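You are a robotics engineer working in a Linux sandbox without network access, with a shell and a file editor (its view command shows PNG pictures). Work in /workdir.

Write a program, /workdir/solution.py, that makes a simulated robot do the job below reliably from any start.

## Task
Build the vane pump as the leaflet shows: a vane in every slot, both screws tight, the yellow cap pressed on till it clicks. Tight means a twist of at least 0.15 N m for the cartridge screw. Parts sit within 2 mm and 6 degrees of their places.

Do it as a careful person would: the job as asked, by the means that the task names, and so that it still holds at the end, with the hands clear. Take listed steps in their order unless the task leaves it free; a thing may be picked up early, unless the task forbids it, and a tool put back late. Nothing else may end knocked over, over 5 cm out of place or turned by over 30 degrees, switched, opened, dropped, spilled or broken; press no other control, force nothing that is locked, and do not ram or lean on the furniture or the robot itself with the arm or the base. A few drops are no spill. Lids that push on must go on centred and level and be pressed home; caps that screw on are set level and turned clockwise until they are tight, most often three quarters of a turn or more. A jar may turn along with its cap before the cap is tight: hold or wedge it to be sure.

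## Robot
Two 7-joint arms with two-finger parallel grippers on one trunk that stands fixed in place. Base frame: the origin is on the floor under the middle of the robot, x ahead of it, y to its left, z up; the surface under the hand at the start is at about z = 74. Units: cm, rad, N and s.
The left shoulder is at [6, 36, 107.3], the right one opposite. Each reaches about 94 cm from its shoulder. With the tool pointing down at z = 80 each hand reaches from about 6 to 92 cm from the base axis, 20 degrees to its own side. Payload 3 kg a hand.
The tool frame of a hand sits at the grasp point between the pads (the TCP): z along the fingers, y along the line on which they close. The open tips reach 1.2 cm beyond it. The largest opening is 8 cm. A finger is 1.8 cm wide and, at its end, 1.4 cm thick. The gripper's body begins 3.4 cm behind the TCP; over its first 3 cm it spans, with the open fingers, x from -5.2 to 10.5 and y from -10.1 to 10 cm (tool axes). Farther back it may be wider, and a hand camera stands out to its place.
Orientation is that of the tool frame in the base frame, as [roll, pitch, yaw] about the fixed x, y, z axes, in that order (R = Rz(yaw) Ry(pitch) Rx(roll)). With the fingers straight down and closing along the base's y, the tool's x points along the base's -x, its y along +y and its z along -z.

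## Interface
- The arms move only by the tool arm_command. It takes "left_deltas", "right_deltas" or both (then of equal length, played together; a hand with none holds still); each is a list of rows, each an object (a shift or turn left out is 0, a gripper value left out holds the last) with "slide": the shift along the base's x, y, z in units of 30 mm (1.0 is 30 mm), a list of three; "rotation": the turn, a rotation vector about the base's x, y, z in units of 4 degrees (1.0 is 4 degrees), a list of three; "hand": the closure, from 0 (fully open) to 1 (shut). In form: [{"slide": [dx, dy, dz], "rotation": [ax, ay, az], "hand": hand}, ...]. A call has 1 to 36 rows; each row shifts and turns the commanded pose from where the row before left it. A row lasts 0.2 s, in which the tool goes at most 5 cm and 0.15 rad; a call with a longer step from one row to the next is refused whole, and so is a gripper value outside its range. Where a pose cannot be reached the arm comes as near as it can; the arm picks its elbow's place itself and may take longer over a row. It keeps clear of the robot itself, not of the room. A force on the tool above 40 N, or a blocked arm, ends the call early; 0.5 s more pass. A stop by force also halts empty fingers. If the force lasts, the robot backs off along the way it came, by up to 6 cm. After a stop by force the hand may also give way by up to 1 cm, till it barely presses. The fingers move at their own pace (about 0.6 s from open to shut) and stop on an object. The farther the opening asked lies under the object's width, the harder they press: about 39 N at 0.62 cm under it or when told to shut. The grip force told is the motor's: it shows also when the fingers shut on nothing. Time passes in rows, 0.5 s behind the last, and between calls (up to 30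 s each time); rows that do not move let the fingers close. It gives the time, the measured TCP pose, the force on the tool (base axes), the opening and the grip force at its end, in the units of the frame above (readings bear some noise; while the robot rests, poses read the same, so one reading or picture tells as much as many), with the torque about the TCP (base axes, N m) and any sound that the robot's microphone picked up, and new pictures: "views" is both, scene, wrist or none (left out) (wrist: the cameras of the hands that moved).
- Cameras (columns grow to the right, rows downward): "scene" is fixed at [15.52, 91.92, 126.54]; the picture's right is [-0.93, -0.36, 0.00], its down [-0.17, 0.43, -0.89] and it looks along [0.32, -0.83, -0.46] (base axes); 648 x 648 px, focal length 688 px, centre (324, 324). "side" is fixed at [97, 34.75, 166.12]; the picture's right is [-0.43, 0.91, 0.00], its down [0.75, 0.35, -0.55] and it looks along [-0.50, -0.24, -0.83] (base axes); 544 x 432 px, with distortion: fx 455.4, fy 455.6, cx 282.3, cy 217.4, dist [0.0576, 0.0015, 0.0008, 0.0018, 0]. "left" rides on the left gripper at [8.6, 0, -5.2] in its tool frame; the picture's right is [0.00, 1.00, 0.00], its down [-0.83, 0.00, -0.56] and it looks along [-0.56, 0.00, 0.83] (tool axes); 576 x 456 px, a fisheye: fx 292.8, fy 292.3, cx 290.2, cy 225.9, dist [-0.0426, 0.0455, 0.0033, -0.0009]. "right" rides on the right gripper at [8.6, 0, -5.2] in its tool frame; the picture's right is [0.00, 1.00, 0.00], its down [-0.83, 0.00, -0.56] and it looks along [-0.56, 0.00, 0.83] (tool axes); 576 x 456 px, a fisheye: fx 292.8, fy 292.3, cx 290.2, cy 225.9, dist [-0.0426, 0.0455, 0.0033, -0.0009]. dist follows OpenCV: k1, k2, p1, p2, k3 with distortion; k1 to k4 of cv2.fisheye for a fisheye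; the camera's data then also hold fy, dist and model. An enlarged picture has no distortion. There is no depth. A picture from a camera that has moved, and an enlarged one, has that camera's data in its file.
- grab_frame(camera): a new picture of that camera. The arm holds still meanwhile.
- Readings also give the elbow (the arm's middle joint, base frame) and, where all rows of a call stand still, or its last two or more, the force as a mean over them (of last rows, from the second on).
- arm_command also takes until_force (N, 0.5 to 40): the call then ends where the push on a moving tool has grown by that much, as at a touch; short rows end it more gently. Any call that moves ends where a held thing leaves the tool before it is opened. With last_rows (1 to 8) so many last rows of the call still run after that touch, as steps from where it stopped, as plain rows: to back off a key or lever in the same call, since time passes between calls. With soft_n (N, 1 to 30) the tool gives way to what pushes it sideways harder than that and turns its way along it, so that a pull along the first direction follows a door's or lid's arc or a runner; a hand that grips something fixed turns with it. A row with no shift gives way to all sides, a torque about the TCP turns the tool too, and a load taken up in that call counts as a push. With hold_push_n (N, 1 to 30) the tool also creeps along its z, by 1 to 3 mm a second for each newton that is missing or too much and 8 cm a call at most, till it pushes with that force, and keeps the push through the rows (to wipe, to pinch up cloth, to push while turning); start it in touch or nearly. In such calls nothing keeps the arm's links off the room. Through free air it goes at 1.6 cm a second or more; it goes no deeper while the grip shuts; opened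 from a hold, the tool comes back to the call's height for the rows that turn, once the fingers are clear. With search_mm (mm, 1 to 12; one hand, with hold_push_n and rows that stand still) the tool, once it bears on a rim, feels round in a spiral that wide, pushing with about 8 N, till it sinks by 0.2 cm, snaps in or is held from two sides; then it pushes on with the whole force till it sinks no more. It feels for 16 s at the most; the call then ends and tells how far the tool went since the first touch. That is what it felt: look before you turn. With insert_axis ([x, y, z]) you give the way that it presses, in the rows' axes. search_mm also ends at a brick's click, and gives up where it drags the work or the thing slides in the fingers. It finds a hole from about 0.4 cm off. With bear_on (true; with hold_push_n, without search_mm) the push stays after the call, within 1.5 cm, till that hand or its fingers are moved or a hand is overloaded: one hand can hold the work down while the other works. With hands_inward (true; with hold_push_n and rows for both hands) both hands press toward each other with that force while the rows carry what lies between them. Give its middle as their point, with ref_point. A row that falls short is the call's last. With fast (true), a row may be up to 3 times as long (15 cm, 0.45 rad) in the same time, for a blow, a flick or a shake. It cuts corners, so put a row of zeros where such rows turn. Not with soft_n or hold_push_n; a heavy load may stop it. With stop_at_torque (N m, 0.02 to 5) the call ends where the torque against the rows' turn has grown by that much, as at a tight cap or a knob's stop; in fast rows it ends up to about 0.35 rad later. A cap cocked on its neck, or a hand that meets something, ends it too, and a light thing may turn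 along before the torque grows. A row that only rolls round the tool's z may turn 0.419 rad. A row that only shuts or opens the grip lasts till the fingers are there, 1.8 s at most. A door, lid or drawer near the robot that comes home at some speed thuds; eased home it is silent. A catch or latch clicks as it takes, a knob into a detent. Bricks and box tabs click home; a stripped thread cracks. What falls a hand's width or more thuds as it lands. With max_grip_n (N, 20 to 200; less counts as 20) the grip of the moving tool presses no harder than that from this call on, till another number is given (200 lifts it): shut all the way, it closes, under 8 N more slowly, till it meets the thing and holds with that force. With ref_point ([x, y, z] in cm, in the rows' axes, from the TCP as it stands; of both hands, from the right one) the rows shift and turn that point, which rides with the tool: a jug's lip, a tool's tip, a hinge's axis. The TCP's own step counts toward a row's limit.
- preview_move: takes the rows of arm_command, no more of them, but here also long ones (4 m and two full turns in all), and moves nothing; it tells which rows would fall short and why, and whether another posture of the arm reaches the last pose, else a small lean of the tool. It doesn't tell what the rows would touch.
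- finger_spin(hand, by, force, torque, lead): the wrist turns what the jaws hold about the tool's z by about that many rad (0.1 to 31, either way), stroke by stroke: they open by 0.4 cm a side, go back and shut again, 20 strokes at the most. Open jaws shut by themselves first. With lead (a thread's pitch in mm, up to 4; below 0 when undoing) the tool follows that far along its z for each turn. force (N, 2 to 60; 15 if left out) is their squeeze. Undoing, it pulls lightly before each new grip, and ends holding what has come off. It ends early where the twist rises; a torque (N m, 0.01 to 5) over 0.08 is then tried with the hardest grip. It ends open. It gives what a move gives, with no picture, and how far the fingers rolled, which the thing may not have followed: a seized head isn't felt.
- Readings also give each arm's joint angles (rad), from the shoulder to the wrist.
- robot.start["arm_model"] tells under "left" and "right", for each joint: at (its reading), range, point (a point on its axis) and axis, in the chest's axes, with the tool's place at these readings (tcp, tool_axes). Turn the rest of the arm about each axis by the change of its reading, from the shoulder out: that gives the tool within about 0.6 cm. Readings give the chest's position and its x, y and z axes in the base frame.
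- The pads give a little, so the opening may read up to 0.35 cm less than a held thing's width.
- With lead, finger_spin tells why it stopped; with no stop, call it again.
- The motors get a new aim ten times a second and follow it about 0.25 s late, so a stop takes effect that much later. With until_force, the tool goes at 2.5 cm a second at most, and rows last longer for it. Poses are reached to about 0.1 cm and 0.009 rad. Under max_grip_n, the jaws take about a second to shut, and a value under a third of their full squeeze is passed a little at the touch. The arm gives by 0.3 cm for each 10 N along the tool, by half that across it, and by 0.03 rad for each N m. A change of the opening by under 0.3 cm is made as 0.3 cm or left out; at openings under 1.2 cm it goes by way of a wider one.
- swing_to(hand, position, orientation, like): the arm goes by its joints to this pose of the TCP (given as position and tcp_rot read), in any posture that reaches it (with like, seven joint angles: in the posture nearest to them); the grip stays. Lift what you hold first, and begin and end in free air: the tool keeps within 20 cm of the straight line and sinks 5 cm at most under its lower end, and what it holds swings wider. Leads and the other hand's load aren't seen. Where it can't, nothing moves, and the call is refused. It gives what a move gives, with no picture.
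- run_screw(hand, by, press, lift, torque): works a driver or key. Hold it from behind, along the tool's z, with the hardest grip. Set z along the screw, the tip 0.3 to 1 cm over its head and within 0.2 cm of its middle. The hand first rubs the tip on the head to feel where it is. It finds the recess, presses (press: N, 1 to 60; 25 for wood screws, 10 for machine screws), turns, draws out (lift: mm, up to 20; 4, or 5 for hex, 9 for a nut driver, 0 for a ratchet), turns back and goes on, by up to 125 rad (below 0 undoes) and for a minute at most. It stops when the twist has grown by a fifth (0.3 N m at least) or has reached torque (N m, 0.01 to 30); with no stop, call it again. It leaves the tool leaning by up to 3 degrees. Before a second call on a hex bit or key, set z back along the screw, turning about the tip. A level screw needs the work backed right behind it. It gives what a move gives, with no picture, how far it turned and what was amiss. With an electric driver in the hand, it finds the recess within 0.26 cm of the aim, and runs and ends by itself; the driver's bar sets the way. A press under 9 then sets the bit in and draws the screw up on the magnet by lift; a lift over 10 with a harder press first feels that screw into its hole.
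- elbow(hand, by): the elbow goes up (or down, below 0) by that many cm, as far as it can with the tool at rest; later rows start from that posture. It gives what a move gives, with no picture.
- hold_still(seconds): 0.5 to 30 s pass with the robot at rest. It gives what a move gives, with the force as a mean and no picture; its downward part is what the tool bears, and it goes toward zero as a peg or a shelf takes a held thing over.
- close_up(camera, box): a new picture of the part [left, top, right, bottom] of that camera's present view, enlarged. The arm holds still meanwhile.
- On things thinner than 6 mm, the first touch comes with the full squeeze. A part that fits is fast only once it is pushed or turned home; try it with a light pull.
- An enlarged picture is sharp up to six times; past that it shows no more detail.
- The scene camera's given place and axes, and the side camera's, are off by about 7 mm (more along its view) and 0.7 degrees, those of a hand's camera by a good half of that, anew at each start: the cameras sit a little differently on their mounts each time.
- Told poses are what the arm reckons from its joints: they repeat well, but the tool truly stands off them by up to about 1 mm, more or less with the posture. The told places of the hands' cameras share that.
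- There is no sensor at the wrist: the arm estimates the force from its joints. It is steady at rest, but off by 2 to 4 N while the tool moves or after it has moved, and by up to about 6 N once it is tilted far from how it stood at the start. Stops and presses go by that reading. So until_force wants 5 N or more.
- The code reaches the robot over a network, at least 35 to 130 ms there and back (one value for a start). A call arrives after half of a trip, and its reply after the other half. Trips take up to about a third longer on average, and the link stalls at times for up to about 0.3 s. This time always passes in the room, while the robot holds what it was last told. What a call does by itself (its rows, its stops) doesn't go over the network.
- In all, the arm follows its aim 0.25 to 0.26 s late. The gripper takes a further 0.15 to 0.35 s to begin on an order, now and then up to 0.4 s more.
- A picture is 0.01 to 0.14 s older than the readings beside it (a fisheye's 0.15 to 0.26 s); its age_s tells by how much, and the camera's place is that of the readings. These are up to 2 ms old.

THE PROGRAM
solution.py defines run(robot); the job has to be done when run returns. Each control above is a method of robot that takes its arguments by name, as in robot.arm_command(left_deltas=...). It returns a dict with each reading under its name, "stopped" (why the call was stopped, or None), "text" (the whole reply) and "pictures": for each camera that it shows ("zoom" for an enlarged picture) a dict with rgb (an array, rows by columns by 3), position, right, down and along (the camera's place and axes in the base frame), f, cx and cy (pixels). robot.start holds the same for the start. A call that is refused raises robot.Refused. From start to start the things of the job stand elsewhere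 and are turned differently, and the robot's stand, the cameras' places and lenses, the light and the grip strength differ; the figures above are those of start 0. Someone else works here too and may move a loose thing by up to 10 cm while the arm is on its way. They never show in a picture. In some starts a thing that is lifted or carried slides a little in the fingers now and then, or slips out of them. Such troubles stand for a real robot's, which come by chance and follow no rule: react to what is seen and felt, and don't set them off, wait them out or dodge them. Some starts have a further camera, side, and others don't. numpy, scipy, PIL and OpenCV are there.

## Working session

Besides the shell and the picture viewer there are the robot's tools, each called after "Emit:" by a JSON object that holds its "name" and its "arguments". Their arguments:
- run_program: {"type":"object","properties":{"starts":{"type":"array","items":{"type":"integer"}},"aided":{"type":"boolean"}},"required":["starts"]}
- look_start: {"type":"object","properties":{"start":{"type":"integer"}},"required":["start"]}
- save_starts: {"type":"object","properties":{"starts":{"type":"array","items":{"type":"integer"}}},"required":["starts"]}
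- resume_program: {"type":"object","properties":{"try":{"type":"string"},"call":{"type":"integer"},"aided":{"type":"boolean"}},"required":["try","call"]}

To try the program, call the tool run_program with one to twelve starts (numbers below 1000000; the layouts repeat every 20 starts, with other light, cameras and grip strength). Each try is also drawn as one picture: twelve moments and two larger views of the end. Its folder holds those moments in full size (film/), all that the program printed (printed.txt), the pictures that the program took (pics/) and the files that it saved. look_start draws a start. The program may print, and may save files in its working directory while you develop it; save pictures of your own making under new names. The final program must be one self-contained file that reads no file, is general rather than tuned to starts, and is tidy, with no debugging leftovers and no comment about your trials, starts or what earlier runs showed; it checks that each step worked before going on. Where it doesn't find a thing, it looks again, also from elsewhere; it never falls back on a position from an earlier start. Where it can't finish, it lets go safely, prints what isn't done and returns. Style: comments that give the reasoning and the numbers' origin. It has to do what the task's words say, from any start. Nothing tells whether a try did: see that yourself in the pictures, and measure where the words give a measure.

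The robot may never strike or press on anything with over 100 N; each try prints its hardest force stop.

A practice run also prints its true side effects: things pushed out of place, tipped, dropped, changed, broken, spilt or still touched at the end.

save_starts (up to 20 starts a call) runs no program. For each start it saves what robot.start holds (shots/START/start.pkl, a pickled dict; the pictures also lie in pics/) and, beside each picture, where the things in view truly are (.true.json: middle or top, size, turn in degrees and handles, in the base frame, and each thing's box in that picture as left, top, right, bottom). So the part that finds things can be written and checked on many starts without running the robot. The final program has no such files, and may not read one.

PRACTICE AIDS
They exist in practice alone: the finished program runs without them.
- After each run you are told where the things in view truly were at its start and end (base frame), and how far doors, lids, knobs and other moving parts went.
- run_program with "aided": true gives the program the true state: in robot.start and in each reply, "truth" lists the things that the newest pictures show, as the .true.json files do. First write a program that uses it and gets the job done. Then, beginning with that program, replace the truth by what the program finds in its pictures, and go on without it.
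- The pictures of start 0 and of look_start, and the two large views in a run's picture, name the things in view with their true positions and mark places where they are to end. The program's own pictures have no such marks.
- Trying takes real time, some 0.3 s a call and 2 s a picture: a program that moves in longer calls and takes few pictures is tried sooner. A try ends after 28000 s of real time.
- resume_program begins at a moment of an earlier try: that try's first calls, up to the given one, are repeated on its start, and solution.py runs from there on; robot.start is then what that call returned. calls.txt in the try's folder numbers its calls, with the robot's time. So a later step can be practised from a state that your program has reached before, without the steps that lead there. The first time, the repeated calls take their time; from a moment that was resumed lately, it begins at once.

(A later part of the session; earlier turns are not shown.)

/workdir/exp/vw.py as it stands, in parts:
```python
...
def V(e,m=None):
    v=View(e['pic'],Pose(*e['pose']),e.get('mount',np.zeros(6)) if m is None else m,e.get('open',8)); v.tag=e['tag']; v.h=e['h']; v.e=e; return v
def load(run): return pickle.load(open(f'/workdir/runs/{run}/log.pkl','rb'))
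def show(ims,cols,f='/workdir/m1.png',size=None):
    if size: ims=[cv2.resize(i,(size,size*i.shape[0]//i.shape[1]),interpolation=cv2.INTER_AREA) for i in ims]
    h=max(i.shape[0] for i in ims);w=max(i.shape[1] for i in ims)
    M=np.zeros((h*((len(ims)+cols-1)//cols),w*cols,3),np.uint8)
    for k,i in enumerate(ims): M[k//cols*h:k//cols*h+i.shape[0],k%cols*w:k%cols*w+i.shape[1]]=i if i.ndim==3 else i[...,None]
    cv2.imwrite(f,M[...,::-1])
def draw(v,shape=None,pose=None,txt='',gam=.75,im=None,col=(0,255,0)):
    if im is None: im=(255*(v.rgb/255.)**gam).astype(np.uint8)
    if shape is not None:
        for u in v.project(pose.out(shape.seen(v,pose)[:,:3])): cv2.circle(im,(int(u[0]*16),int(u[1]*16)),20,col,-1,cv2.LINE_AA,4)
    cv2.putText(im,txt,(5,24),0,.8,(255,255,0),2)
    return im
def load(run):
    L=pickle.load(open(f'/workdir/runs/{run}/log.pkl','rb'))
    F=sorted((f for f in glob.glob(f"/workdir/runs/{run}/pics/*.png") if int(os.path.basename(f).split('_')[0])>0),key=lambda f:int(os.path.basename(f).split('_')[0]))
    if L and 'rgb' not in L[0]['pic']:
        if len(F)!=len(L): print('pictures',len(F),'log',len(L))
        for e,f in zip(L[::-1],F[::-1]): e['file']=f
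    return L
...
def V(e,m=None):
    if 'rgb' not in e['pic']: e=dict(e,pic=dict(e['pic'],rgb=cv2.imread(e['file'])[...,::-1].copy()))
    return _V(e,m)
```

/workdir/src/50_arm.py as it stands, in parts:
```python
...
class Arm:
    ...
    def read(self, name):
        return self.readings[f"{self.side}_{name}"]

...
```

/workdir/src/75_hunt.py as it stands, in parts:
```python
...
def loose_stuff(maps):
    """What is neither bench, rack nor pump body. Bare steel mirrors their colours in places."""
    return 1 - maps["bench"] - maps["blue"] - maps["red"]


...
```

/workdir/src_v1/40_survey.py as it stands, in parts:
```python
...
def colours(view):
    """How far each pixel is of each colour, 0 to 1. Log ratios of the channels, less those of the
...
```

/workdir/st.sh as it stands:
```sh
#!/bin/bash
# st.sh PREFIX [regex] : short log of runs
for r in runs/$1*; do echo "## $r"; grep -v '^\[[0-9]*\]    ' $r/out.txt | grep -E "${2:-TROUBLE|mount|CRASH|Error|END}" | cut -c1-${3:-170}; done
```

```bash
cd /workdir; ./st.sh 028_start22 '===|TROUBLE|DROP|take|set_down|found|mount|CRASH|seated' 150 | head -70
```

```text
## runs/028_start22
[0] === step 0 finding the parts sim 0.0 real 0
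[51]  mount [ 0.78 -0.2  -0.65] [-0.  3. -1.] [56.27  1.71 74.  ] y-145.0 l0.0 0.03
[74]  mount [-0.62 -0.32  0.64] [-10.   3.   2.] [56.25  1.71 74.  ] y-145.2 l0.0 0.016
[79] === step 1 pin sim 134.7 real 142
[79]  take pin exactly right cost 0.4 yaw 0.64 tilt 0.00 w 0.70
[89] DROP carry pin [49.02 -8.9  85.28]
[89] TROUBLE dev drop
[99]  found pin exactly  [ 46.21 -11.41  74.4 ] y-139.3 l90.0
[99]  take pin exactly right cost 3.0 yaw -0.86 tilt 0.00 w 3.74
[108]  set_down [ 60.14 -14.11  74.4 ] y-94.3 l90.0 tilt -0.00
[111] DROP carry pin [ 51.85 -13.4   81.78]
[111] TROUBLE dev drop
[121]  found pin exactly  [51.68 -3.68 74.4 ] y-146.3 l90.0
[121]  take pin exactly left cost 0.4 yaw 0.59 tilt 0.00 w 0.74
[135] DROP lift pin [49.01 -5.2  79.34]
[135] TROUBLE the pin didn't come up
[141]  found pin exactly  [51.64 -4.56 74.4 ] y-17.7 l90.0
[141]  take pin exactly right cost 4.0 yaw 1.26 tilt 0.00 w 3.74
[153] DROP lift pin [53.27 -5.86 79.28]
[153] TROUBLE the pin didn't come up
[157]  found pin exactly  [52.84 -5.17 74.  ] y0.0 l0.0
[157]  take pin exactly right cost 0.5 yaw 0.63 tilt 0.00 w 0.70
[160] TROUBLE the pin isn't where it was seen
[164]  found pin exactly  [56.49 -6.21 74.4 ] y162.4 l90.0
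[164]  take pin exactly right cost 5.0 yaw -0.31 tilt 0.75 w 0.74
[174]  set_down [ 59.97 -13.11  74.02] y72.4 l3.5 tilt -0.76
[181]  found pin exactly  [ 59.99 -12.61  74.  ] y72.7 l0.0
[181]  take pin exactly right cost 0.0 yaw 0.33 tilt 0.00 w 0.70
[203]  seated pin True
[203] === step 2 pin sim 326.7 real 296
[203]  take pin exactly right cost 0.4 yaw 0.32 tilt 0.00 w 0.70
[213] DROP lift pin [ 37.01 -22.79  82.1 ]
[213] TROUBLE the pin didn't come up
[217]  found pin exactly  [ 37.06 -22.81  74.  ] y0.0 l0.0
[217]  take pin exactly left cost 3.5 yaw -1.26 tilt 0.00 w 0.70
[229]  set_down [54. 17. 74.] y45.0 l0.0 tilt 0.00
[237]  found pin exactly  [53.57 17.31 74.  ] y45.0 l0.0
[237]  take pin exactly left cost 0.0 yaw -0.47 tilt 0.00 w 0.70
[257]  seated pin True
[257] === step 3 ring sim 409.5 real 361
[262]  found ring exactly  [33.09 -0.53 74.  ] y177.5 l0.0
[262]  take ring exactly left cost 0.4 yaw -1.61 tilt 0.00 w 1.25
[275] DROP lift ring [36.8  -0.7  80.35]
[275] TROUBLE the ring didn't come up
[281]  found ring exactly  [33.11 -0.49 74.  ] y-3.1 l0.0
[281]  take ring exactly right cost 0.5 yaw 1.52 tilt 0.00 w 1.25
[305]  seated ring True
[305] === step 4 rotor sim 491.0 real 429
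[310]  found rotor exactly  [51.88 39.95 74.  ] y17.8 l0.0
[310]  take rotor exactly left cost 0.3 yaw -0.95 tilt 0.00 w 5.35
[321] DROP lift rotor [51.96 39.97 80.46]
[321] TROUBLE the rotor didn't come up
[325]  found rotor exactly  [51.93 39.99 74.  ] y17.9 l0.0
[325]  take rotor exactly left cost 0.7 yaw 0.63 tilt 0.00 w 5.35
[349]  seated rotor True
[349] === step 5 vane sim 555.2 real 483
[349]  take vane exactly right cost 2.3 yaw 1.57 tilt 0.00 w 0.35
[375]  seated vane True
[375] === step 6 vane sim 596.7 real 517
[375]  take vane exactly left cost 2.2 yaw -1.57 tilt 0.00 w 0.35
[387] DROP carry vane [50.38 16.11 84.64]
[387] TROUBLE dev drop
[397]  found vane exactly racked [46.94 21.8  74.5 ] y89.8 l0.0
[397]  take vane exactly left cost 2.2 yaw -1.58 tilt 0.00 w 0.35
[417]  seated vane True
[417] === END sim 662.0 real 572
```

```bash
cd /workdir && ./st.sh 028_start24 '===|TROUBLE|DROP|take|set_down|found|CRASH|seated' 150 | head -50;  ./st.sh 028_start25 '===|TROUBLE|DROP|take|set_down|found|CRASH|seated' 150 | head -70
```

```text
## runs/028_start24
[0] === step 0 finding the parts sim 0.0 real 0
[79] === step 1 pin sim 133.7 real 145
[79]  take pin exactly right cost 0.5 yaw 0.94 tilt 0.00 w 0.70
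[91] DROP carry pin [39.97  6.27 86.8 ]
[91] TROUBLE dev drop
[96]  found pin exactly  [40.13  5.88 77.6 ] y0.0 l0.0
[96]  take pin exactly left cost 0.0 yaw -0.63 tilt 0.00 w 0.70
[99] TROUBLE the pin isn't where it was seen
[108]  found pin roughly  [33.11  0.22 74.4 ] y92.7 l90.0
[108]  take pin roughly right cost 2.0 yaw 1.62 tilt 0.00 w 0.74
[117]  set_down [55.72 -5.41 74.4 ] y47.7 l90.0 tilt 0.00
[126]  found pin exactly  [55.73 -5.44 74.4 ] y47.8 l90.0
[126]  take pin exactly right cost 0.1 yaw 0.83 tilt 0.00 w 0.74
[136]  set_down [55.59 -2.72 74.4 ] y-42.2 l90.0 tilt -0.00
[145]  found pin exactly  [58.25 -5.46 74.4 ] y135.5 l90.0
[145]  take pin exactly right cost 3.4 yaw 2.36 tilt 0.86 w 0.74
[155]  set_down [54. 20. 74.] y90.5 l0.0 tilt -0.71
[165]  found pin exactly  [53.93 20.02 74.  ] y90.6 l0.0
[165]  take pin exactly left cost 0.0 yaw -0.30 tilt 0.00 w 0.70
[188]  seated pin True
[188] === step 2 pin sim 313.0 real 290
[188]  take pin exactly right cost 0.4 yaw 0.63 tilt 0.00 w 0.70
[201] DROP carry pin [48.03  4.56 87.9 ]
[201] TROUBLE dev drop
[212]  seated pin False
[251]  found pin exactly  [46.41 13.05 75.5 ] y0.0 l0.0
[251]  take pin exactly right cost 0.2 yaw 0.94 tilt 0.00 w 0.70
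[256] TROUBLE the pin isn't where it was seen
[262]  found pin exactly  [46.01 12.94 74.  ] y0.0 l0.0
[262]  take pin exactly left cost 2.6 yaw -1.26 tilt 0.00 w 0.70
[265] TROUBLE the pin isn't where it was seen
[269]  found pin exactly  [45.96 12.98 75.5 ] y0.0 l0.0
[269]  take pin exactly left cost 2.7 yaw -0.63 tilt 0.00 w 0.70
[272] TROUBLE the pin isn't where it was seen
[276]  found pin exactly  [45.93 12.99 75.5 ] y0.0 l0.0
[276]  take pin exactly right cost 3.0 yaw 0.31 tilt 0.00 w 0.70
[281] TROUBLE the pin isn't where it was seen
[287]  found pin exactly  [46.01 12.92 74.  ] y0.0 l0.0
[287]  take pin exactly right cost 4.6 yaw 1.26 tilt -0.20 w 0.70
[292] TROUBLE the pin isn't where it was seen
[298]  found pin exactly  [45.99 12.93 74.  ] y0.0 l0.0
[298]  take pin exactly left cost 6.1 yaw -1.26 tilt 0.00 w 0.70
[301] TROUBLE the pin isn't where it was seen
[341]  found pin exactly  [41.74 25.66 74.7 ] y0.0 l0.0
[341]  take pin exactly left cost 1.9 yaw -1.57 tilt 0.00 w 0.70
[344] TROUBLE the pin isn't where it was seen
[348]  found pin exactly  [41.67 25.68 74.7 ] y0.0 l0.0
[348]  take pin exactly left cost 3.4 yaw -0.31 tilt 0.00 w 0.70
[351] TROUBLE the pin isn't where it was seen
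## runs/028_start25
[0] === step 0 finding the parts sim 0.0 real 0
[79] === step 1 pin sim 129.5 real 141
[79]  take pin exactly right cost 0.4 yaw 0.32 tilt 0.00 w 0.70
[102]  seated pin True
[102] === step 2 pin sim 159.2 real 176
[102]  take pin exactly right cost 0.4 yaw 0.32 tilt 0.00 w 0.70
[121]  seated pin True
[121] === step 3 ring sim 184.7 real 204
[126]  found ring exactly  [73.22  5.06 74.  ] y-93.8 l0.0
[126]  take ring exactly left cost 1.1 yaw -0.07 tilt 0.00 w 1.25
[138] DROP lift ring [73.53  8.73 80.24]
[138] TROUBLE the ring didn't come up
[142]  found ring exactly  [73.29  5.   74.  ] y86.3 l0.0
[142]  take ring exactly right cost 2.4 yaw 3.08 tilt 0.00 w 1.25
[168]  seated ring True
[168] === step 4 rotor sim 263.2 real 269
[179]  seated rotor False
[273] TROUBLE the rotor is nowhere to be seen
[284]  seated rotor False
[378] TROUBLE the rotor is nowhere to be seen
[389]  seated rotor False
[483] TROUBLE the rotor is nowhere to be seen
[494]  seated rotor False
[588] TROUBLE the rotor is nowhere to be seen
[599]  seated rotor False
[693] TROUBLE the rotor is nowhere to be seen
[704]  seated rotor False
[798] TROUBLE the rotor is nowhere to be seen
[809]  seated rotor False
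[903] TROUBLE the rotor is nowhere to be seen
[914]  seated rotor False
[1008] TROUBLE the rotor is nowhere to be seen
[1019]  seated rotor False
[1113] TROUBLE the rotor is nowhere to be seen
[1124]  seated rotor False
[1218] TROUBLE the rotor is nowhere to be seen
[1218] === END sim 1518.1 real 1391
```

```bash
cd /workdir && ./st.sh 028_start24 'guess|strays|found|TROUBLE' 150 | sed -n 1,75p
```

```text
## runs/028_start24
[91] TROUBLE dev drop
[96]   guess#96 pin racked=False mid=[40.81  6.34 75.9 ] lean=0 q=0.58 cover=0.20
[96]   guess#96 pin racked=False mid=[41.97  5.68 74.4 ] lean=90 q=0.41 cover=0.49
[96]   guess#96 pin racked=False mid=[40.13  5.88 79.5 ] lean=0 q=0.53 cover=0.46
[96]   guess#96 pin racked=False mid=[41.67  7.1  78.  ] lean=90 q=0.35 cover=0.51
[96]  strays#96 []
[96]  found pin exactly  [40.13  5.88 77.6 ] y0.0 l0.0
[99] TROUBLE the pin isn't where it was seen
[102]   guess#102 pin racked=False mid=[40.82  6.48 75.9 ] lean=0 q=0.68 cover=0.17
[102]   guess#102 pin racked=False mid=[41.89  5.82 74.4 ] lean=90 q=0.37 cover=0.49
[102]   guess#102 pin racked=False mid=[40.66  6.47 79.5 ] lean=0 q=0.61 cover=0.24
[102]   guess#102 pin racked=False mid=[41.68  5.98 78.  ] lean=90 q=0.43 cover=0.49
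[102]  strays#102 []
[105]  strays#105 [(33.0, 2.0)]
[108]   guess#108 pin racked=False mid=[32.75  1.15 75.9 ] lean=0 q=0.63 cover=0.34
[108]   guess#108 pin racked=False mid=[32.68  2.13 74.4 ] lean=90 q=0.72 cover=0.32
[108]  strays#108 [(33.0, 2.1)]
[108]  found pin roughly  [33.11  0.22 74.4 ] y92.7 l90.0
[126]   guess#126 pin racked=False mid=[55.84 -5.31 75.9 ] lean=0 q=0.58 cover=0.23
[126]   guess#126 pin racked=False mid=[57.   -4.03 74.4 ] lean=90 q=0.71 cover=0.69
[126]  strays#126 [(56.9, -3.9)]
[126]  found pin exactly  [55.73 -5.44 74.4 ] y47.8 l90.0
[145]   guess#145 pin racked=False mid=[55.81 -2.55 75.9 ] lean=0 q=0.03 cover=0.12
[145]   guess#145 pin racked=False mid=[56.89 -4.13 74.4 ] lean=90 q=0.53 cover=0.64
[145]  strays#145 [(57.0, -4.0)]
[145]  found pin exactly  [58.25 -5.46 74.4 ] y135.5 l90.0
[165]   guess#165 pin racked=False mid=[53.93 20.02 75.9 ] lean=0 q=0.95 cover=0.76
[165]   guess#165 pin racked=False mid=[54.01 18.51 74.4 ] lean=90 q=0.27 cover=0.17
[165]  strays#165 [(54.1, 19.9)]
[165]  found pin exactly  [53.93 20.02 74.  ] y90.6 l0.0
[201] TROUBLE dev drop
[215]   guess#215 pin racked=False mid=[46.99  4.47 75.9 ] lean=0 q=0.81 cover=0.07
[215]   guess#215 pin racked=False mid=[46.45  4.91 74.4 ] lean=90 q=0.35 cover=0.38
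[215]   guess#215 pin racked=False mid=[47.    4.65 79.5 ] lean=0 q=0.71 cover=0.19
[215]   guess#215 pin racked=False mid=[46.55  5.62 78.  ] lean=90 q=0.31 cover=0.50
[215]  strays#215 []
[218]  strays#218 []
[246]  strays#222 [(42.0, 46.8)]
[246]  strays#225 []
[246]  strays#228 [(42.3, 46.8), (54.3, -4.8)]
[246]  strays#231 [(40.0, 3.2), (42.0, 25.2), (54.3, -4.9)]
[246]  strays#237 [(37.6, -76.5)]
[246]  strays#240 [(46.4, -76.9)]
[246]  strays#243 [(45.3, 14.6), (48.2, 12.2), (54.2, -4.8)]
[246]  strays#246 [(46.4, 14.1), (54.3, -4.8)]
[251]   guess#251 pin racked=False mid=[46.4  13.12 75.9 ] lean=0 q=0.45 cover=0.64
[251]   guess#251 pin racked=False mid=[46.89 12.11 74.4 ] lean=90 q=0.28 cover=0.04
[251]   guess#251 pin racked=False mid=[46.41 13.05 77.4 ] lean=0 q=0.49 cover=0.73
[251]   guess#251 pin racked=False mid=[46.34 12.49 75.9 ] lean=90 q=0.36 cover=0.23
[251]  strays#251 [(46.2, 13.0)]
[251]  found pin exactly  [46.41 13.05 75.5 ] y0.0 l0.0
[256] TROUBLE the pin isn't where it was seen
[262]   guess#262 pin racked=False mid=[46.01 12.94 75.9 ] lean=0 q=0.72 cover=0.62
[262]   guess#262 pin racked=False mid=[46.28 12.52 74.4 ] lean=90 q=0.30 cover=0.20
[262]   guess#262 pin racked=False mid=[45.98 13.04 77.4 ] lean=0 q=0.59 cover=0.70
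[262]   guess#262 pin racked=False mid=[45.86 12.66 75.9 ] lean=90 q=0.34 cover=0.23
[262]  strays#262 [(46.2, 12.9)]
[262]  found pin exactly  [46.01 12.94 74.  ] y0.0 l0.0
[265] TROUBLE the pin isn't where it was seen
[269]   guess#269 pin racked=False mid=[46.   12.91 75.9 ] lean=0 q=0.69 cover=0.64
[269]   guess#269 pin racked=False mid=[46.38 12.58 74.4 ] lean=90 q=0.37 cover=0.24
[269]   guess#269 pin racked=False mid=[45.96 12.98 77.4 ] lean=0 q=0.69 cover=0.66
[269]   guess#269 pin racked=False mid=[46.22 12.6  75.9 ] lean=90 q=0.30 cover=0.22
[269]  strays#269 [(46.2, 12.9)]
[269]  found pin exactly  [45.96 12.98 75.5 ] y0.0 l0.0
[272] TROUBLE the pin isn't where it was seen
[276]   guess#276 pin racked=False mid=[46.   12.89 75.9 ] lean=0 q=0.66 cover=0.64
[276]   guess#276 pin racked=False mid=[46.27 12.52 74.4 ] lean=90 q=0.31 cover=0.21
[276]   guess#276 pin racked=False mid=[45.93 12.99 77.4 ] lean=0 q=0.72 cover=0.70
[276]   guess#276 pin racked=False mid=[46.2  12.51 75.9 ] lean=90 q=0.43 cover=0.23
[276]  strays#276 [(46.2, 12.9)]
[276]  found pin exactly  [45.93 12.99 75.5 ] y0.0 l0.0
[281] TROUBLE the pin isn't where it was seen
[287]   guess#287 pin racked=False mid=[46.01 12.92 75.9 ] lean=0 q=0.73 cover=0.65
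```

```bash
cd /workdir && ./st.sh 028_start25 'stock|strays|guess' 400 | sed -n 1,32p; cat see.py; cat exp/pick.py; cat exp/vw.py
```

```text
## runs/028_start25
[30]  stock body(59.6,3.1)0.82 rack(57.6,-24.6)0.98 rack(57.7,25.9)0.98 rack(66.7,26.1)0.96 key(68.3,-33.1)0.92 plate(76.1,-21.7)0.93 ring(73.3,5.2)0.94 rotor(49.9,19.7)0.36 cap(73.7,41.6)0.95 bush(78.6,-33.1)0.87 screw(52.5,-28.0)0.91 screw(64.6,-14.4)0.81
[74]  stock body(59.9,3.1)0.80 rack(57.1,-25.0)0.98 rack(58.1,25.4)0.98 rack(66.9,25.6)0.96 key(68.0,-33.7)0.91 plate(76.0,-22.1)0.93 ring(73.4,5.0)0.94 cap(73.8,41.4)0.95 bush(78.5,-33.7)0.87 screw(52.1,-28.0)0.90 screw(64.3,-14.5)0.80
[126]   guess#126 ring racked=False mid=[73.22  5.06 75.1 ] lean=0 q=0.73 cover=0.54
[126]  strays#126 [(73.3, 5.1)]
[142]   guess#142 ring racked=False mid=[73.29  5.   75.1 ] lean=0 q=0.76 cover=0.54
[142]  strays#142 [(73.4, 5.1)]
[182]   guess#182 rotor racked=False mid=[60.67  1.13 75.1 ] lean=0 q=0.17 cover=0.81
[182]   guess#182 rotor racked=False mid=[59.55  2.48 80.9 ] lean=0 q=0.22 cover=0.79
[182]  strays#182 []
[185]  strays#185 []
[213]  strays#189 []
[213]  strays#192 []
[213]  strays#195 []
[213]  strays#198 []
[213]  strays#204 []
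[213]  strays#207 []
[213]  strays#210 []
[213]  strays#213 []
[273]  strays#219 []
[273]  strays#222 []
[273]  strays#225 []
[273]  strays#228 []
[273]  strays#231 []
[273]  strays#234 []
[273]  strays#237 []
[273]  strays#240 []
[273]  strays#243 []
[273]  strays#249 []
[273]  strays#252 []
[273]  strays#255 []
[273]  strays#258 []
#!/usr/bin/env python3
"see.py RUN COLS SIZE n1 n2 a-b ... : logged pictures with their fits -> m1.png (red guess with -g)"
exec(open('/workdir/exp/vw.py').read())
a=[x for x in sys.argv[1:] if x not in('-g','-n')]; L=load(a[0]); N=[]
for x in a[3:]: N+=range(int(x.split('-')[0]),int(x.split('-')[-1])+1)
ims=[]
for e in L:
    if e['n'] in N:
        v=V(e); im=draw(v,txt=str(e['n'])+' '+' '.join(f'{f[3]:.2f}' for f in e['fits']))
        for sh,g,p,q in e['fits'] if '-n' not in sys.argv else ():
            if sh in globals():
                if '-g' in sys.argv: draw(v,globals()[sh],Pose(*g),im=im,col=(255,0,0))
                draw(v,globals()[sh],Pose(*p),im=im)
        ims.append(im)
show(ims,int(a[1]),size=int(a[2]))
#!/usr/bin/env python3
"pick.py COLS SIZE run:n run:n ... [-g|-n]"
exec(open('/workdir/exp/vw.py').read())
import io,contextlib
a=[x for x in sys.argv[1:] if x not in('-g','-n')]; ims=[]
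for x in a[2:]:
    r,n=x.split(':'); r=r if 'start' in r else r.replace('_','_start')
    with contextlib.redirect_stdout(io.StringIO()): L=load(r)
    e=[e for e in L if e['n']<=int(n)][-1]; v=V(e); im=draw(v,txt=f"{r.split('start')[1]}:{e['n']} "+' '.join(f'{f[3]:.2f}' for f in e['fits']))
    for sh,g,p,q in e['fits'] if '-n' not in sys.argv else ():
        if sh in globals():
            if '-g' in sys.argv: draw(v,globals()[sh],Pose(*g),im=im,col=(255,0,0))
            draw(v,globals()[sh],Pose(*p),im=im)
    ims.append(im)
show(ims,int(a[0]),size=int(a[1]))
import sys,pickle,glob,time,os
for f in sorted(glob.glob('/workdir/src/[0-9]*.py')): exec(compile(open(f).read(),f,'exec'))
np.set_printoptions(precision=3,suppress=True,linewidth=170)
MR=np.array([-.407,.08,.285,.0048,.0011,.0037])
def V(e,m=None):
    v=View(e['pic'],Pose(*e['pose']),e.get('mount',np.zeros(6)) if m is None else m,e.get('open',8)); v.tag=e['tag']; v.h=e['h']; v.e=e; return v
def load(run): return pickle.load(open(f'/workdir/runs/{run}/log.pkl','rb'))
def show(ims,cols,f='/workdir/m1.png',size=None):
    if size: ims=[cv2.resize(i,(size,size*i.shape[0]//i.shape[1]),interpolation=cv2.INTER_AREA) for i in ims]
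    h=max(i.shape[0] for i in ims);w=max(i.shape[1] for i in ims)
    M=np.zeros((h*((len(ims)+cols-1)//cols),w*cols,3),np.uint8)
    for k,i in enumerate(ims): M[k//cols*h:k//cols*h+i.shape[0],k%cols*w:k%cols*w+i.shape[1]]=i if i.ndim==3 else i[...,None]
    cv2.imwrite(f,M[...,::-1])
def draw(v,shape=None,pose=None,txt='',gam=.75,im=None,col=(0,255,0)):
    if im is None: im=(255*(v.rgb/255.)**gam).astype(np.uint8)
    if shape is not None:
        for u in v.project(pose.out(shape.seen(v,pose)[:,:3])): cv2.circle(im,(int(u[0]*16),int(u[1]*16)),20,col,-1,cv2.LINE_AA,4)
    cv2.putText(im,txt,(5,24),0,.8,(255,255,0),2)
    return im
def load(run):
    L=pickle.load(open(f'/workdir/runs/{run}/log.pkl','rb'))
    F=sorted((f for f in glob.glob(f"/workdir/runs/{run}/pics/*.png") if int(os.path.basename(f).split('_')[0])>0),key=lambda f:int(os.path.basename(f).split('_')[0]))
    if L and 'rgb' not in L[0]['pic']:
        if len(F)!=len(L): print('pictures',len(F),'log',len(L))
        for e,f in zip(L[::-1],F[::-1]): e['file']=f
    return L
_V=V
def V(e,m=None):
    if 'rgb' not in e['pic']: e=dict(e,pic=dict(e['pic'],rgb=cv2.imread(e['file'])[...,::-1].copy()))
    return _V(e,m)
```

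```bash
cd /workdir && python3 exp/pick.py 4 380 028_24:96 028_24:99 028_24:108 028_24:145 028_24:251 028_24:262 028_24:218 028_24:341 028_25:185 028_25:192 028_22:157 028_22:217 -n; cat src/40_survey.py
```

```text
# ---------------------------------------------------------------- finding things on the bench

CELL = 0.25                       # cm per cell of the maps; a screw is three cells wide

# kind: colour, height at which it shows, core (half length, half width), distances from the core
# (where the colour begins, where it ends, where it is surely over) and the share that it fills.
SPOTS = {
    "body": ("red", 1.5, (0, 0), (0, 7.5, 9.0), 0.2),
    "rack": ("blue", 1.5, (9.0, 0), (0, 0.8, 2.2), 0.8),
    "key": ("orange", 10.0, (2.6, 0), (0, 0.6, 1.5), 1),
    "plate": ("warm", 0.8, (0, 0), (1.5, 4.0, 5.0), 0.85),
    "ring": ("grey", 1.7, (0, 0), (3.2, 4.2, 5.3), 0.95),
    "rotor": ("grey", 1.5, (0, 0), (1.0, 2.4, 3.5), 0.95),
    "cap": ("warm", 1.0, (0, 0), (0, 1.9, 2.8), 1),
    "bush": ("warm", 1.7, (0, 0), (0.5, 1.2, 1.9), 0.85),
    "screw": ("dark", 0.5, (1.9, 0), (0, 0.3, 1.0), 1),
}


def ramp(x, low, high):
    return np.clip((x - low) / (high - low), 0, 1)


def disc(radius):
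    return cv2.getStructuringElement(cv2.MORPH_ELLIPSE, (2 * int(radius / CELL) + 1,) * 2)


def colours(view):
    """How far each pixel is of each colour, 0 to 1. Log ratios of the channels, less those of the
    green bench in the same picture, don't depend on the light, the shade or the camera's cast."""
    log = np.log(cv2.GaussianBlur(view.rgb.astype(np.float32), (0, 0), 0.8) + 8)
    green, blue = log[..., 1] - log[..., 0], log[..., 2] - log[..., 1]
    sample = (green > 0.14) & (blue < 0.15) & (view.rgb[..., 1] > 50)
    if sample.any():
        green, blue = green - np.median(green[sample]), blue - np.median(blue[sample])
    around = np.log(cv2.medianBlur(np.ascontiguousarray(view.rgb[..., 1]), 41) + 8.0, dtype=np.float32)
    bluish, reddish = ramp(blue, 0.2, 0.35), ramp(-green, 0.45, 0.6)
    dark = ramp(around - log.max(axis=2), 0.45, 0.85) * (1 - bluish)
    yellowish, fiery = ramp(-blue, 0.1, 0.22), ramp(-green, 0.8, 0.9)
    pale = ramp(-green, 0.08, 0.15)
    return {"bench": (1 - pale) * (1 - yellowish) * (1 - ramp(blue, 0.08, 0.16)) * (1 - dark),
            "grey": np.maximum(pale * (1 - yellowish) * (1 - reddish) * (1 - bluish), dark),
            "warm": yellowish * (1 - fiery), "orange": yellowish * fiery,
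            "red": reddish * (1 - yellowish), "blue": bluish, "dark": dark}


def in_sight(view, points):
    """The fingers show beyond 45 degrees from the tool's axis, and the fisheye's corners are black."""
    ray = view.tool.into(points) - CAMERA.p
    ahead = view.camera().into(points)
    return (view.shows(points) & (ray[..., 0] > -ray[..., 2])
            & (ahead[..., 2] > 0.55 * np.linalg.norm(ahead, axis=-1)))


def core_distance(half, core, angle):
    a = np.arange(-half, half + 1) * CELL
    x, y = np.meshgrid(a, a, indexing="ij")
    u, v = x * np.cos(angle) + y * np.sin(angle), y * np.cos(angle) - x * np.sin(angle)
    return np.hypot(np.maximum(abs(u) - core[0], 0), np.maximum(abs(v) - core[1], 0))


def mean_over(image, mask):
    return cv2.filter2D(image, -1, (mask / mask.sum()).astype(np.float32), borderType=cv2.BORDER_CONSTANT)


Spot = namedtuple("Spot", "kind score length pose")


def spots(view, kinds):
    """Whatever in a wide picture has the colour and the outline of a kind."""
    maps, eye, found = colours(view), view.camera().p, []
    height = eye[2] - TABLE
    ground = flat_grid(at_height(eye, TABLE), min(34, 1.2 * height), CELL)
    # Floor and leaflet (with its drawings of the same parts) are wider than any part: 14 cm tells.
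    other = (view.sample(maps["bench"], ground) < 0.5) | ~in_sight(view, ground)
    wide = cv2.morphologyEx(other.astype(np.uint8), cv2.MORPH_OPEN, disc(7))
    for kind in kinds:
        colour, z, core, (start, end, over), fill = SPOTS[kind]
        grid = ground + z * UP
        below = (ground[..., :2] - eye[:2]) * height / (height - z) / CELL + len(ground) // 2
        clear = 1 - cv2.remap(wide, *below[..., ::-1].astype(np.float32).transpose(2, 0, 1),
                              cv2.INTER_NEAREST, borderValue=1)
        image = (view.sample(maps[colour], grid) * clear).astype(np.float32)
        rival = image
        if colour in ("grey", "warm", "dark"):      # shadows and rims of other things look alike
            rival = np.maximum(image, 1 - view.sample(maps["bench"] + maps["blue"], grid))
        half = int((core[0] + over + 1) / CELL)
        angles = np.arange(0, PI, 0.7 / core[0]) if core[0] else [0.0]
        scores = []
        for angle in angles:
            d = core_distance(half, core, angle)
            beside = mean_over(rival, (d > over) & (d < over + 0.8))
            if start > 2:
                beside += mean_over(image, d < start - 1.5)
            scores.append(mean_over(image, (d >= start) & (d <= end)) / fill - beside)
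        score = np.max(scores, axis=0)
        for i, j in np.argwhere((score == cv2.dilate(score, disc(2))) & (score > 0.45)):
            if min(i, j) < half or max(i, j) >= len(score) - half:
                continue
            # The colour's middle and long axis are finer than the steps of the search.
            d = core_distance(half, core, angles[int(np.argmax([s[i, j] for s in scores]))])
            window = (slice(i - half, i + half + 1), slice(j - half, j + half + 1))
            if not in_sight(view, grid[window][d < over]).all():
                continue
            points, weights = grid[window][d < over][:, :2], image[window][d < over]
            middle = np.average(points, axis=0, weights=weights)
            sizes, axes = np.linalg.eigh(np.cov(points.T, aweights=weights))
            slant = apart(middle, eye) / height
            found.append(Spot(kind, min(score[i, j], 1) - 0.3 * slant ** 2, np.sqrt(12 * sizes[1]),
                              standing(at_height(middle, TABLE), np.arctan2(axes[1, 1], axes[0, 1]))))
    return found


MAP = flat_grid((60, 0, TABLE), 70, CELL)[100:-100]            # x from 15 to 105, y to 70 each way


def bench_map(views):
    """Where any view shows the bare bench, and where the views show something else."""
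    bench, seen = np.zeros((2, *MAP.shape[:2]), bool)
    for view in views:
        sight = in_sight(view, MAP)
        bench |= sight & (view.sample(colours(view)["bench"], MAP) > 0.5)
        seen |= sight
    return bench, seen & ~bench


LEAFLET_WIDE, LEAFLET_DEEP, LEAFLET_TALL = 42.6, 14.6, 26.7


def find_leaflet(bench, other):
    """The middle of the leaflet's lower edge, x pointing away from the robot; None if none stands near."""
    wide = cv2.morphologyEx((~bench).astype(np.uint8), cv2.MORPH_OPEN, disc(7))
    image = (other * cv2.dilate(wide, disc(3)) - 1.0 * bench)[::2, ::2].astype(np.float32)
    a = np.arange(-54, 55) * 2 * CELL
    x, y = np.meshgrid(a, a, indexing="ij")
    best = (1.2, None)
    for angle in np.radians(np.arange(-44, 45, 2)):
        u, v = x * np.cos(angle) + y * np.sin(angle), abs(y * np.cos(angle) - x * np.sin(angle))
        board = (u > 0) & (u < 2) & (v < LEAFLET_WIDE / 2)
        before = (abs(u) < 2) & (v < LEAFLET_WIDE / 2 + 3) & ~board
        score = mean_over(image, board) - mean_over(image, before)
        if score.max() > best[0]:
            i, j = np.unravel_index(score.argmax(), score.shape)
            best = (score.max(), standing(MAP[2 * i, 2 * j], angle))
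    return best[1]


def footprint(spot):
    """Points along a spot's core, and how far from them no other thing can have its middle."""
    _, _, core, (_, end, _), _ = SPOTS[spot.kind]
    return spot.pose.out(np.linspace(-core[0], core[0], 9)[:, None] * [1, 0, 0]), end + 0.6


def sort_out(found, wanted, taken=()):
    """The best spots of each kind, as many as wanted. Large kinds choose first, for their rims
    and shadows look like small ones. `taken` holds footprints that are accounted for."""
    chosen, taken = [], list(taken)
    for kind in SPOTS:
        mine = []
        for spot in sorted((s for s in found if s.kind == kind), key=lambda s: -s.score):
            free = all(min(apart(spot.pose.p, p) for p in points) > reach for points, reach in taken)
            if len(mine) < wanted.get(kind, 0) and (free or kind == "key"):
                mine.append(spot)
                taken += [footprint(spot)] if kind != "key" else []
        chosen += mine
    return chosen
```

View /workdir/m1.png

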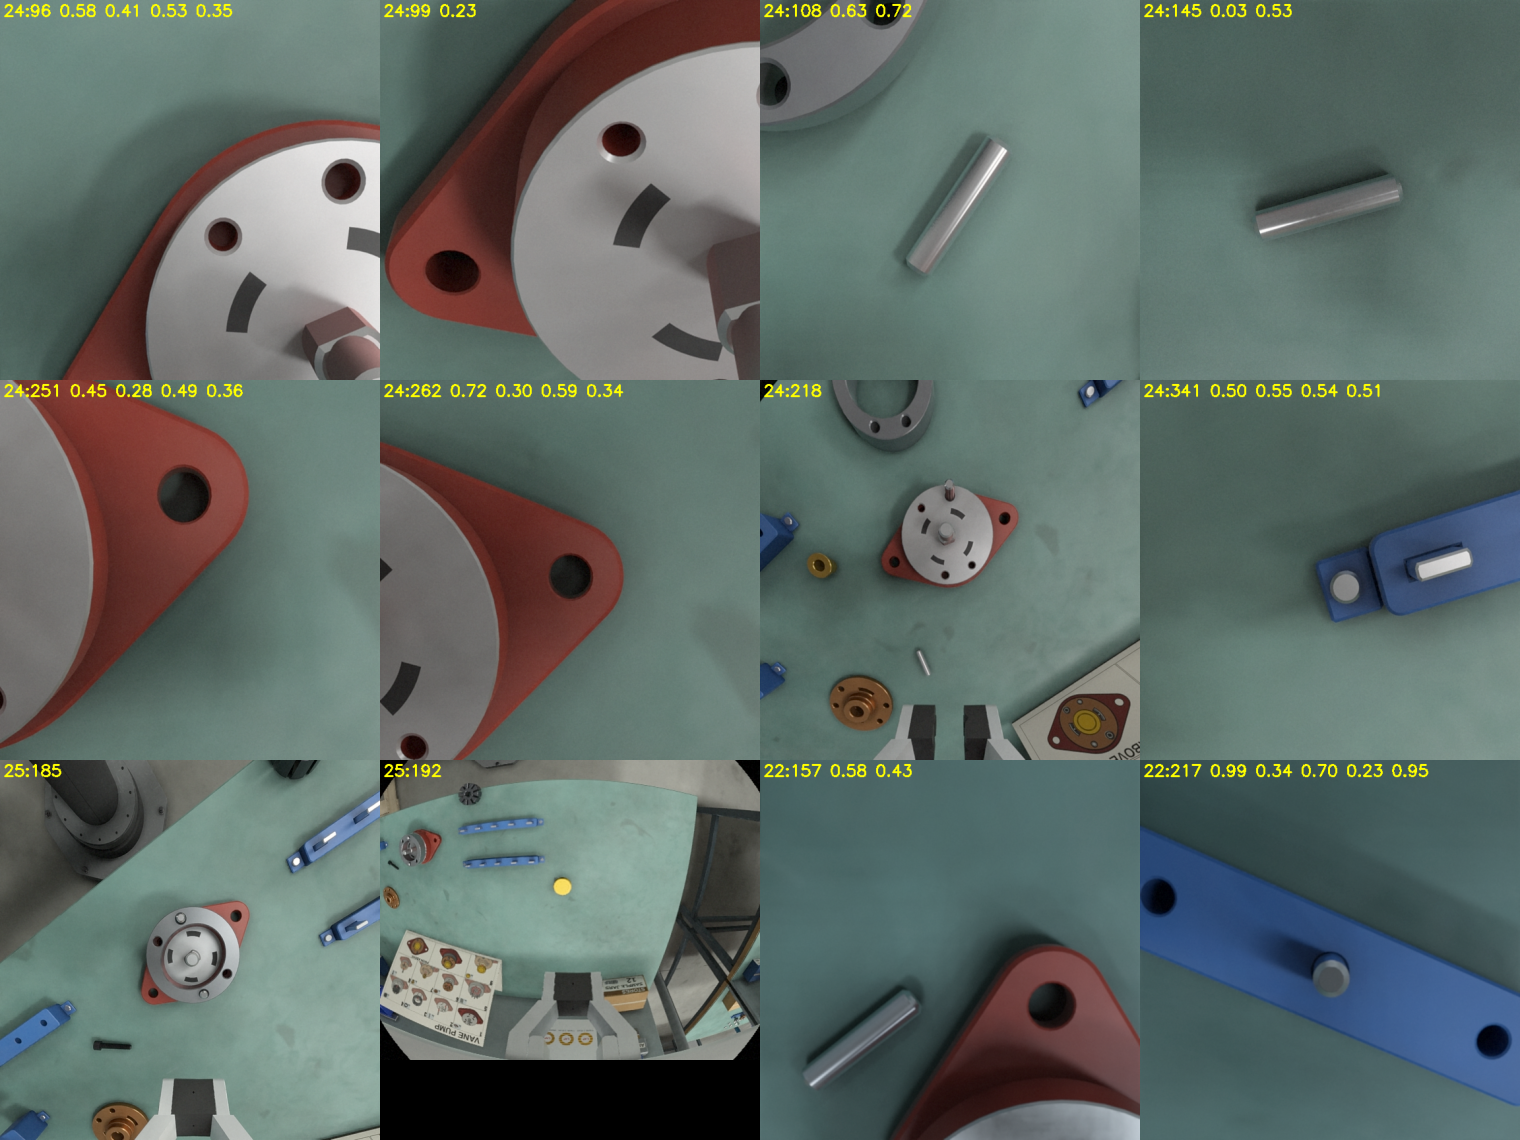

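```bash
cd /workdir && cat > /tmp/a.py <<'E'
exec(open('/workdir/exp/vw.py').read())
ims=[]
for r,n in (('028_start24',218),('028_start24',108),('028_start24',231),('028_start25',189)):
    L=load(r); e=[e for e in L if e['n']<=n][-1]; v=V(e); m=colours(v)
    ims.append(draw(v)); 
    ims.append((np.clip(loose_stuff(m),0,1)*255).astype(np.uint8))
    log=np.log(cv2.GaussianBlur(v.rgb[...,1].astype(np.float32),(0,0),.8)+8); ar=np.log(cv2.medianBlur(np.ascontiguousarray(v.rgb[...,1]),41)+8.)
    ims.append(np.clip(128+200*(log-ar),0,255).astype(np.uint8))
show(ims,3,size=450)
E
python3 /tmp/a.py; ./st.sh 028_start23 '===|TROUBLE|DROP|take|set_down|found|CRASH|seated|PUMP|BODY' 120 | awk '/locate/{print substr($0,1,70);next}1' | head -60
```

```text
## runs/028_start23
[0] === step 0 finding the parts sim 0.0 real 0
[33]  locate#33 BODY [38.    1.92 73.84] y159.8 l0.5 d=[-1.04 -1.06 -0
[33]  locate#33 BODY [38.    1.92 73.84] y159.8 l0.5 d=[-1.04 -1.06  0
[33]  locate#33 BODY [38.    1.92 73.84] y159.8 l0.5 d=[-1.04 -1.06 -0
[33]  locate#33 BODY [38.    1.92 73.84] y159.8 l0.5 d=[-1.04 -1.06  0
[33]  locate#33 BODY [37.94  1.4  75.31] y74.9 l4.2 d=[-1.1  -1.58  0.
[36]  locate#36 BODY [38.02  2.   73.79] y159.9 l0.4 d=[ 0.03  0.08 -0
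[36]  locate#36 BODY [38.02  2.   73.79] y159.9 l0.4 d=[0.03 0.08 0.35
[36]  locate#36 BODY [38.02  2.   73.79] y159.9 l0.4 d=[ 0.03  0.08 -0
[39]  locate#39 BODY [38.5   1.65 73.82] y159.9 l0.4 d=[ 0.51 -0.27  0
[39]  locate#39 BODY [38.5   1.65 73.82] y159.9 l0.4 d=[ 0.51 -0.27  0
[39]  locate#39 BODY [38.5   1.65 73.82] y159.9 l0.5 d=[ 0.51 -0.27 -0
[42]  locate#42 BODY [38.07  1.98 73.84] y160.0 l0.5 d=[0.08 0.06 0.03
[42]  locate#42 BODY [38.07  1.98 73.84] y160.0 l0.5 d=[0.08 0.06 0.43
[42]  locate#42 BODY [38.07  1.98 73.84] y160.0 l0.5 d=[ 0.07  0.06 -0
[45]  locate#45 BODY [37.69  1.57 73.84] y160.0 l0.5 d=[-0.31 -0.35  0
[45]  locate#45 BODY [37.69  1.57 73.84] y160.0 l0.5 d=[-0.31 -0.35  0
[45]  locate#45 BODY [37.69  1.57 73.84] y160.0 l0.5 d=[-0.31 -0.35 -0
[48]  locate#48 BODY [37.92  1.24 73.84] y160.0 l0.4 d=[-0.07 -0.68 -0
[48]  locate#48 BODY [37.92  1.24 73.84] y160.0 l0.4 d=[-0.07 -0.68  0
[48]  locate#48 BODY [37.92  1.24 73.84] y160.0 l0.4 d=[-0.07 -0.68 -0
[51]  locate#51 BODY [38.09  1.21 73.84] y160.0 l0.5 d=[ 0.09 -0.71  0
[51]  locate#51 BODY [38.09  1.21 73.84] y160.0 l0.5 d=[ 0.09 -0.71  0
[51]  locate#51 BODY [38.09  1.21 73.84] y160.0 l0.5 d=[ 0.09 -0.71 -0
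[56]  locate#56 BODY [38.59  1.36 73.21] y159.9 l0.4 d=[ 0.49 -0.23 -0
[56]  locate#56 BODY [38.59  1.36 73.21] y159.9 l0.4 d=[ 0.49 -0.23 -0
[56]  locate#56 BODY [38.36  0.95 74.64] y159.7 l3.6 d=[ 0.27 -0.64  0
[56]  locate#56 BODY [38.59  1.36 73.2 ] y159.9 l0.4 d=[ 0.49 -0.23  0
[56]  locate#56 BODY [38.27  0.95 74.69] y163.0 l4.0 d=[ 0.18 -0.64 -0
[59]  locate#59 BODY [38.7   1.16 73.3 ] y159.7 l0.3 d=[ 0.11 -0.2   0
[59]  locate#59 BODY [38.7   1.16 73.3 ] y159.7 l0.3 d=[ 0.11 -0.2   0
[59]  locate#59 BODY [38.71  1.18 73.33] y159.7 l0.2 d=[ 0.12 -0.18 -0
[62]  locate#62 BODY [38.7   2.15 73.3 ] y159.6 l0.3 d=[ 0.11  0.79 -0
[62]  locate#62 BODY [38.7   2.15 73.3 ] y159.6 l0.3 d=[0.11 0.79 0.4 
[62]  locate#62 BODY [38.7   2.15 73.3 ] y159.6 l0.3 d=[ 0.11  0.79 -0
[65]  locate#65 BODY [38.73  1.2  73.3 ] y159.7 l0.3 d=[ 0.14 -0.16  0
[65]  locate#65 BODY [38.73  1.2  73.3 ] y159.7 l0.3 d=[ 0.14 -0.16  0
[65]  locate#65 BODY [38.73  1.2  73.3 ] y159.7 l0.3 d=[ 0.14 -0.16 -0
[68]  locate#68 BODY [37.78  1.07 73.28] y159.7 l0.3 d=[-0.81 -0.29 -0
[68]  locate#68 BODY [37.78  1.07 73.27] y159.7 l0.3 d=[-0.81 -0.29  0
[68]  locate#68 BODY [37.78  1.07 73.27] y159.7 l0.3 d=[-0.81 -0.29 -0
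[71]  locate#71 BODY [37.46  1.63 73.25] y159.7 l0.3 d=[-1.13  0.27 -0
[71]  locate#71 BODY [37.46  1.63 73.25] y159.7 l0.3 d=[-1.13  0.27  0
[71]  locate#71 BODY [37.47  1.63 73.26] y159.7 l0.3 d=[-1.12  0.27 -0
[74]  locate#74 BODY [37.58  2.01 73.29] y159.8 l0.2 d=[-1.01  0.65  0
[74]  locate#74 BODY [37.58  2.01 73.29] y159.8 l0.2 d=[-1.01  0.65  0
[74]  locate#74 BODY [37.58  2.01 73.29] y159.8 l0.2 d=[-1.01  0.65 -0
[79] === step 1 pin sim 131.4 real 146
[79]  take pin exactly right cost 0.7 yaw 0.62 tilt 0.00 w 0.70
[89] DROP carry pin [35.59 -7.95 85.52]
[89] TROUBLE dev drop
[99]  found pin exactly  [ 36.21 -11.66  74.4 ] y-131.5 l90.0
[99]  take pin exactly right cost 3.2 yaw 0.85 tilt 0.75 w 0.74
[110] DROP lift pin [ 35.95 -11.9   79.59]
[110] TROUBLE the pin didn't come up
[114]  found pin exactly  [ 33.62 -14.48  74.4 ] y47.9 l90.0
[114]  take pin exactly right cost 6.0 yaw 0.84 tilt 0.75 w 0.74
[126]  set_down [ 38.88 -13.01  74.02] y2.9 l3.5 tilt -0.76
[134]  found pin exactly  [ 38.85 -13.04  74.  ] y2.8 l0.0
```

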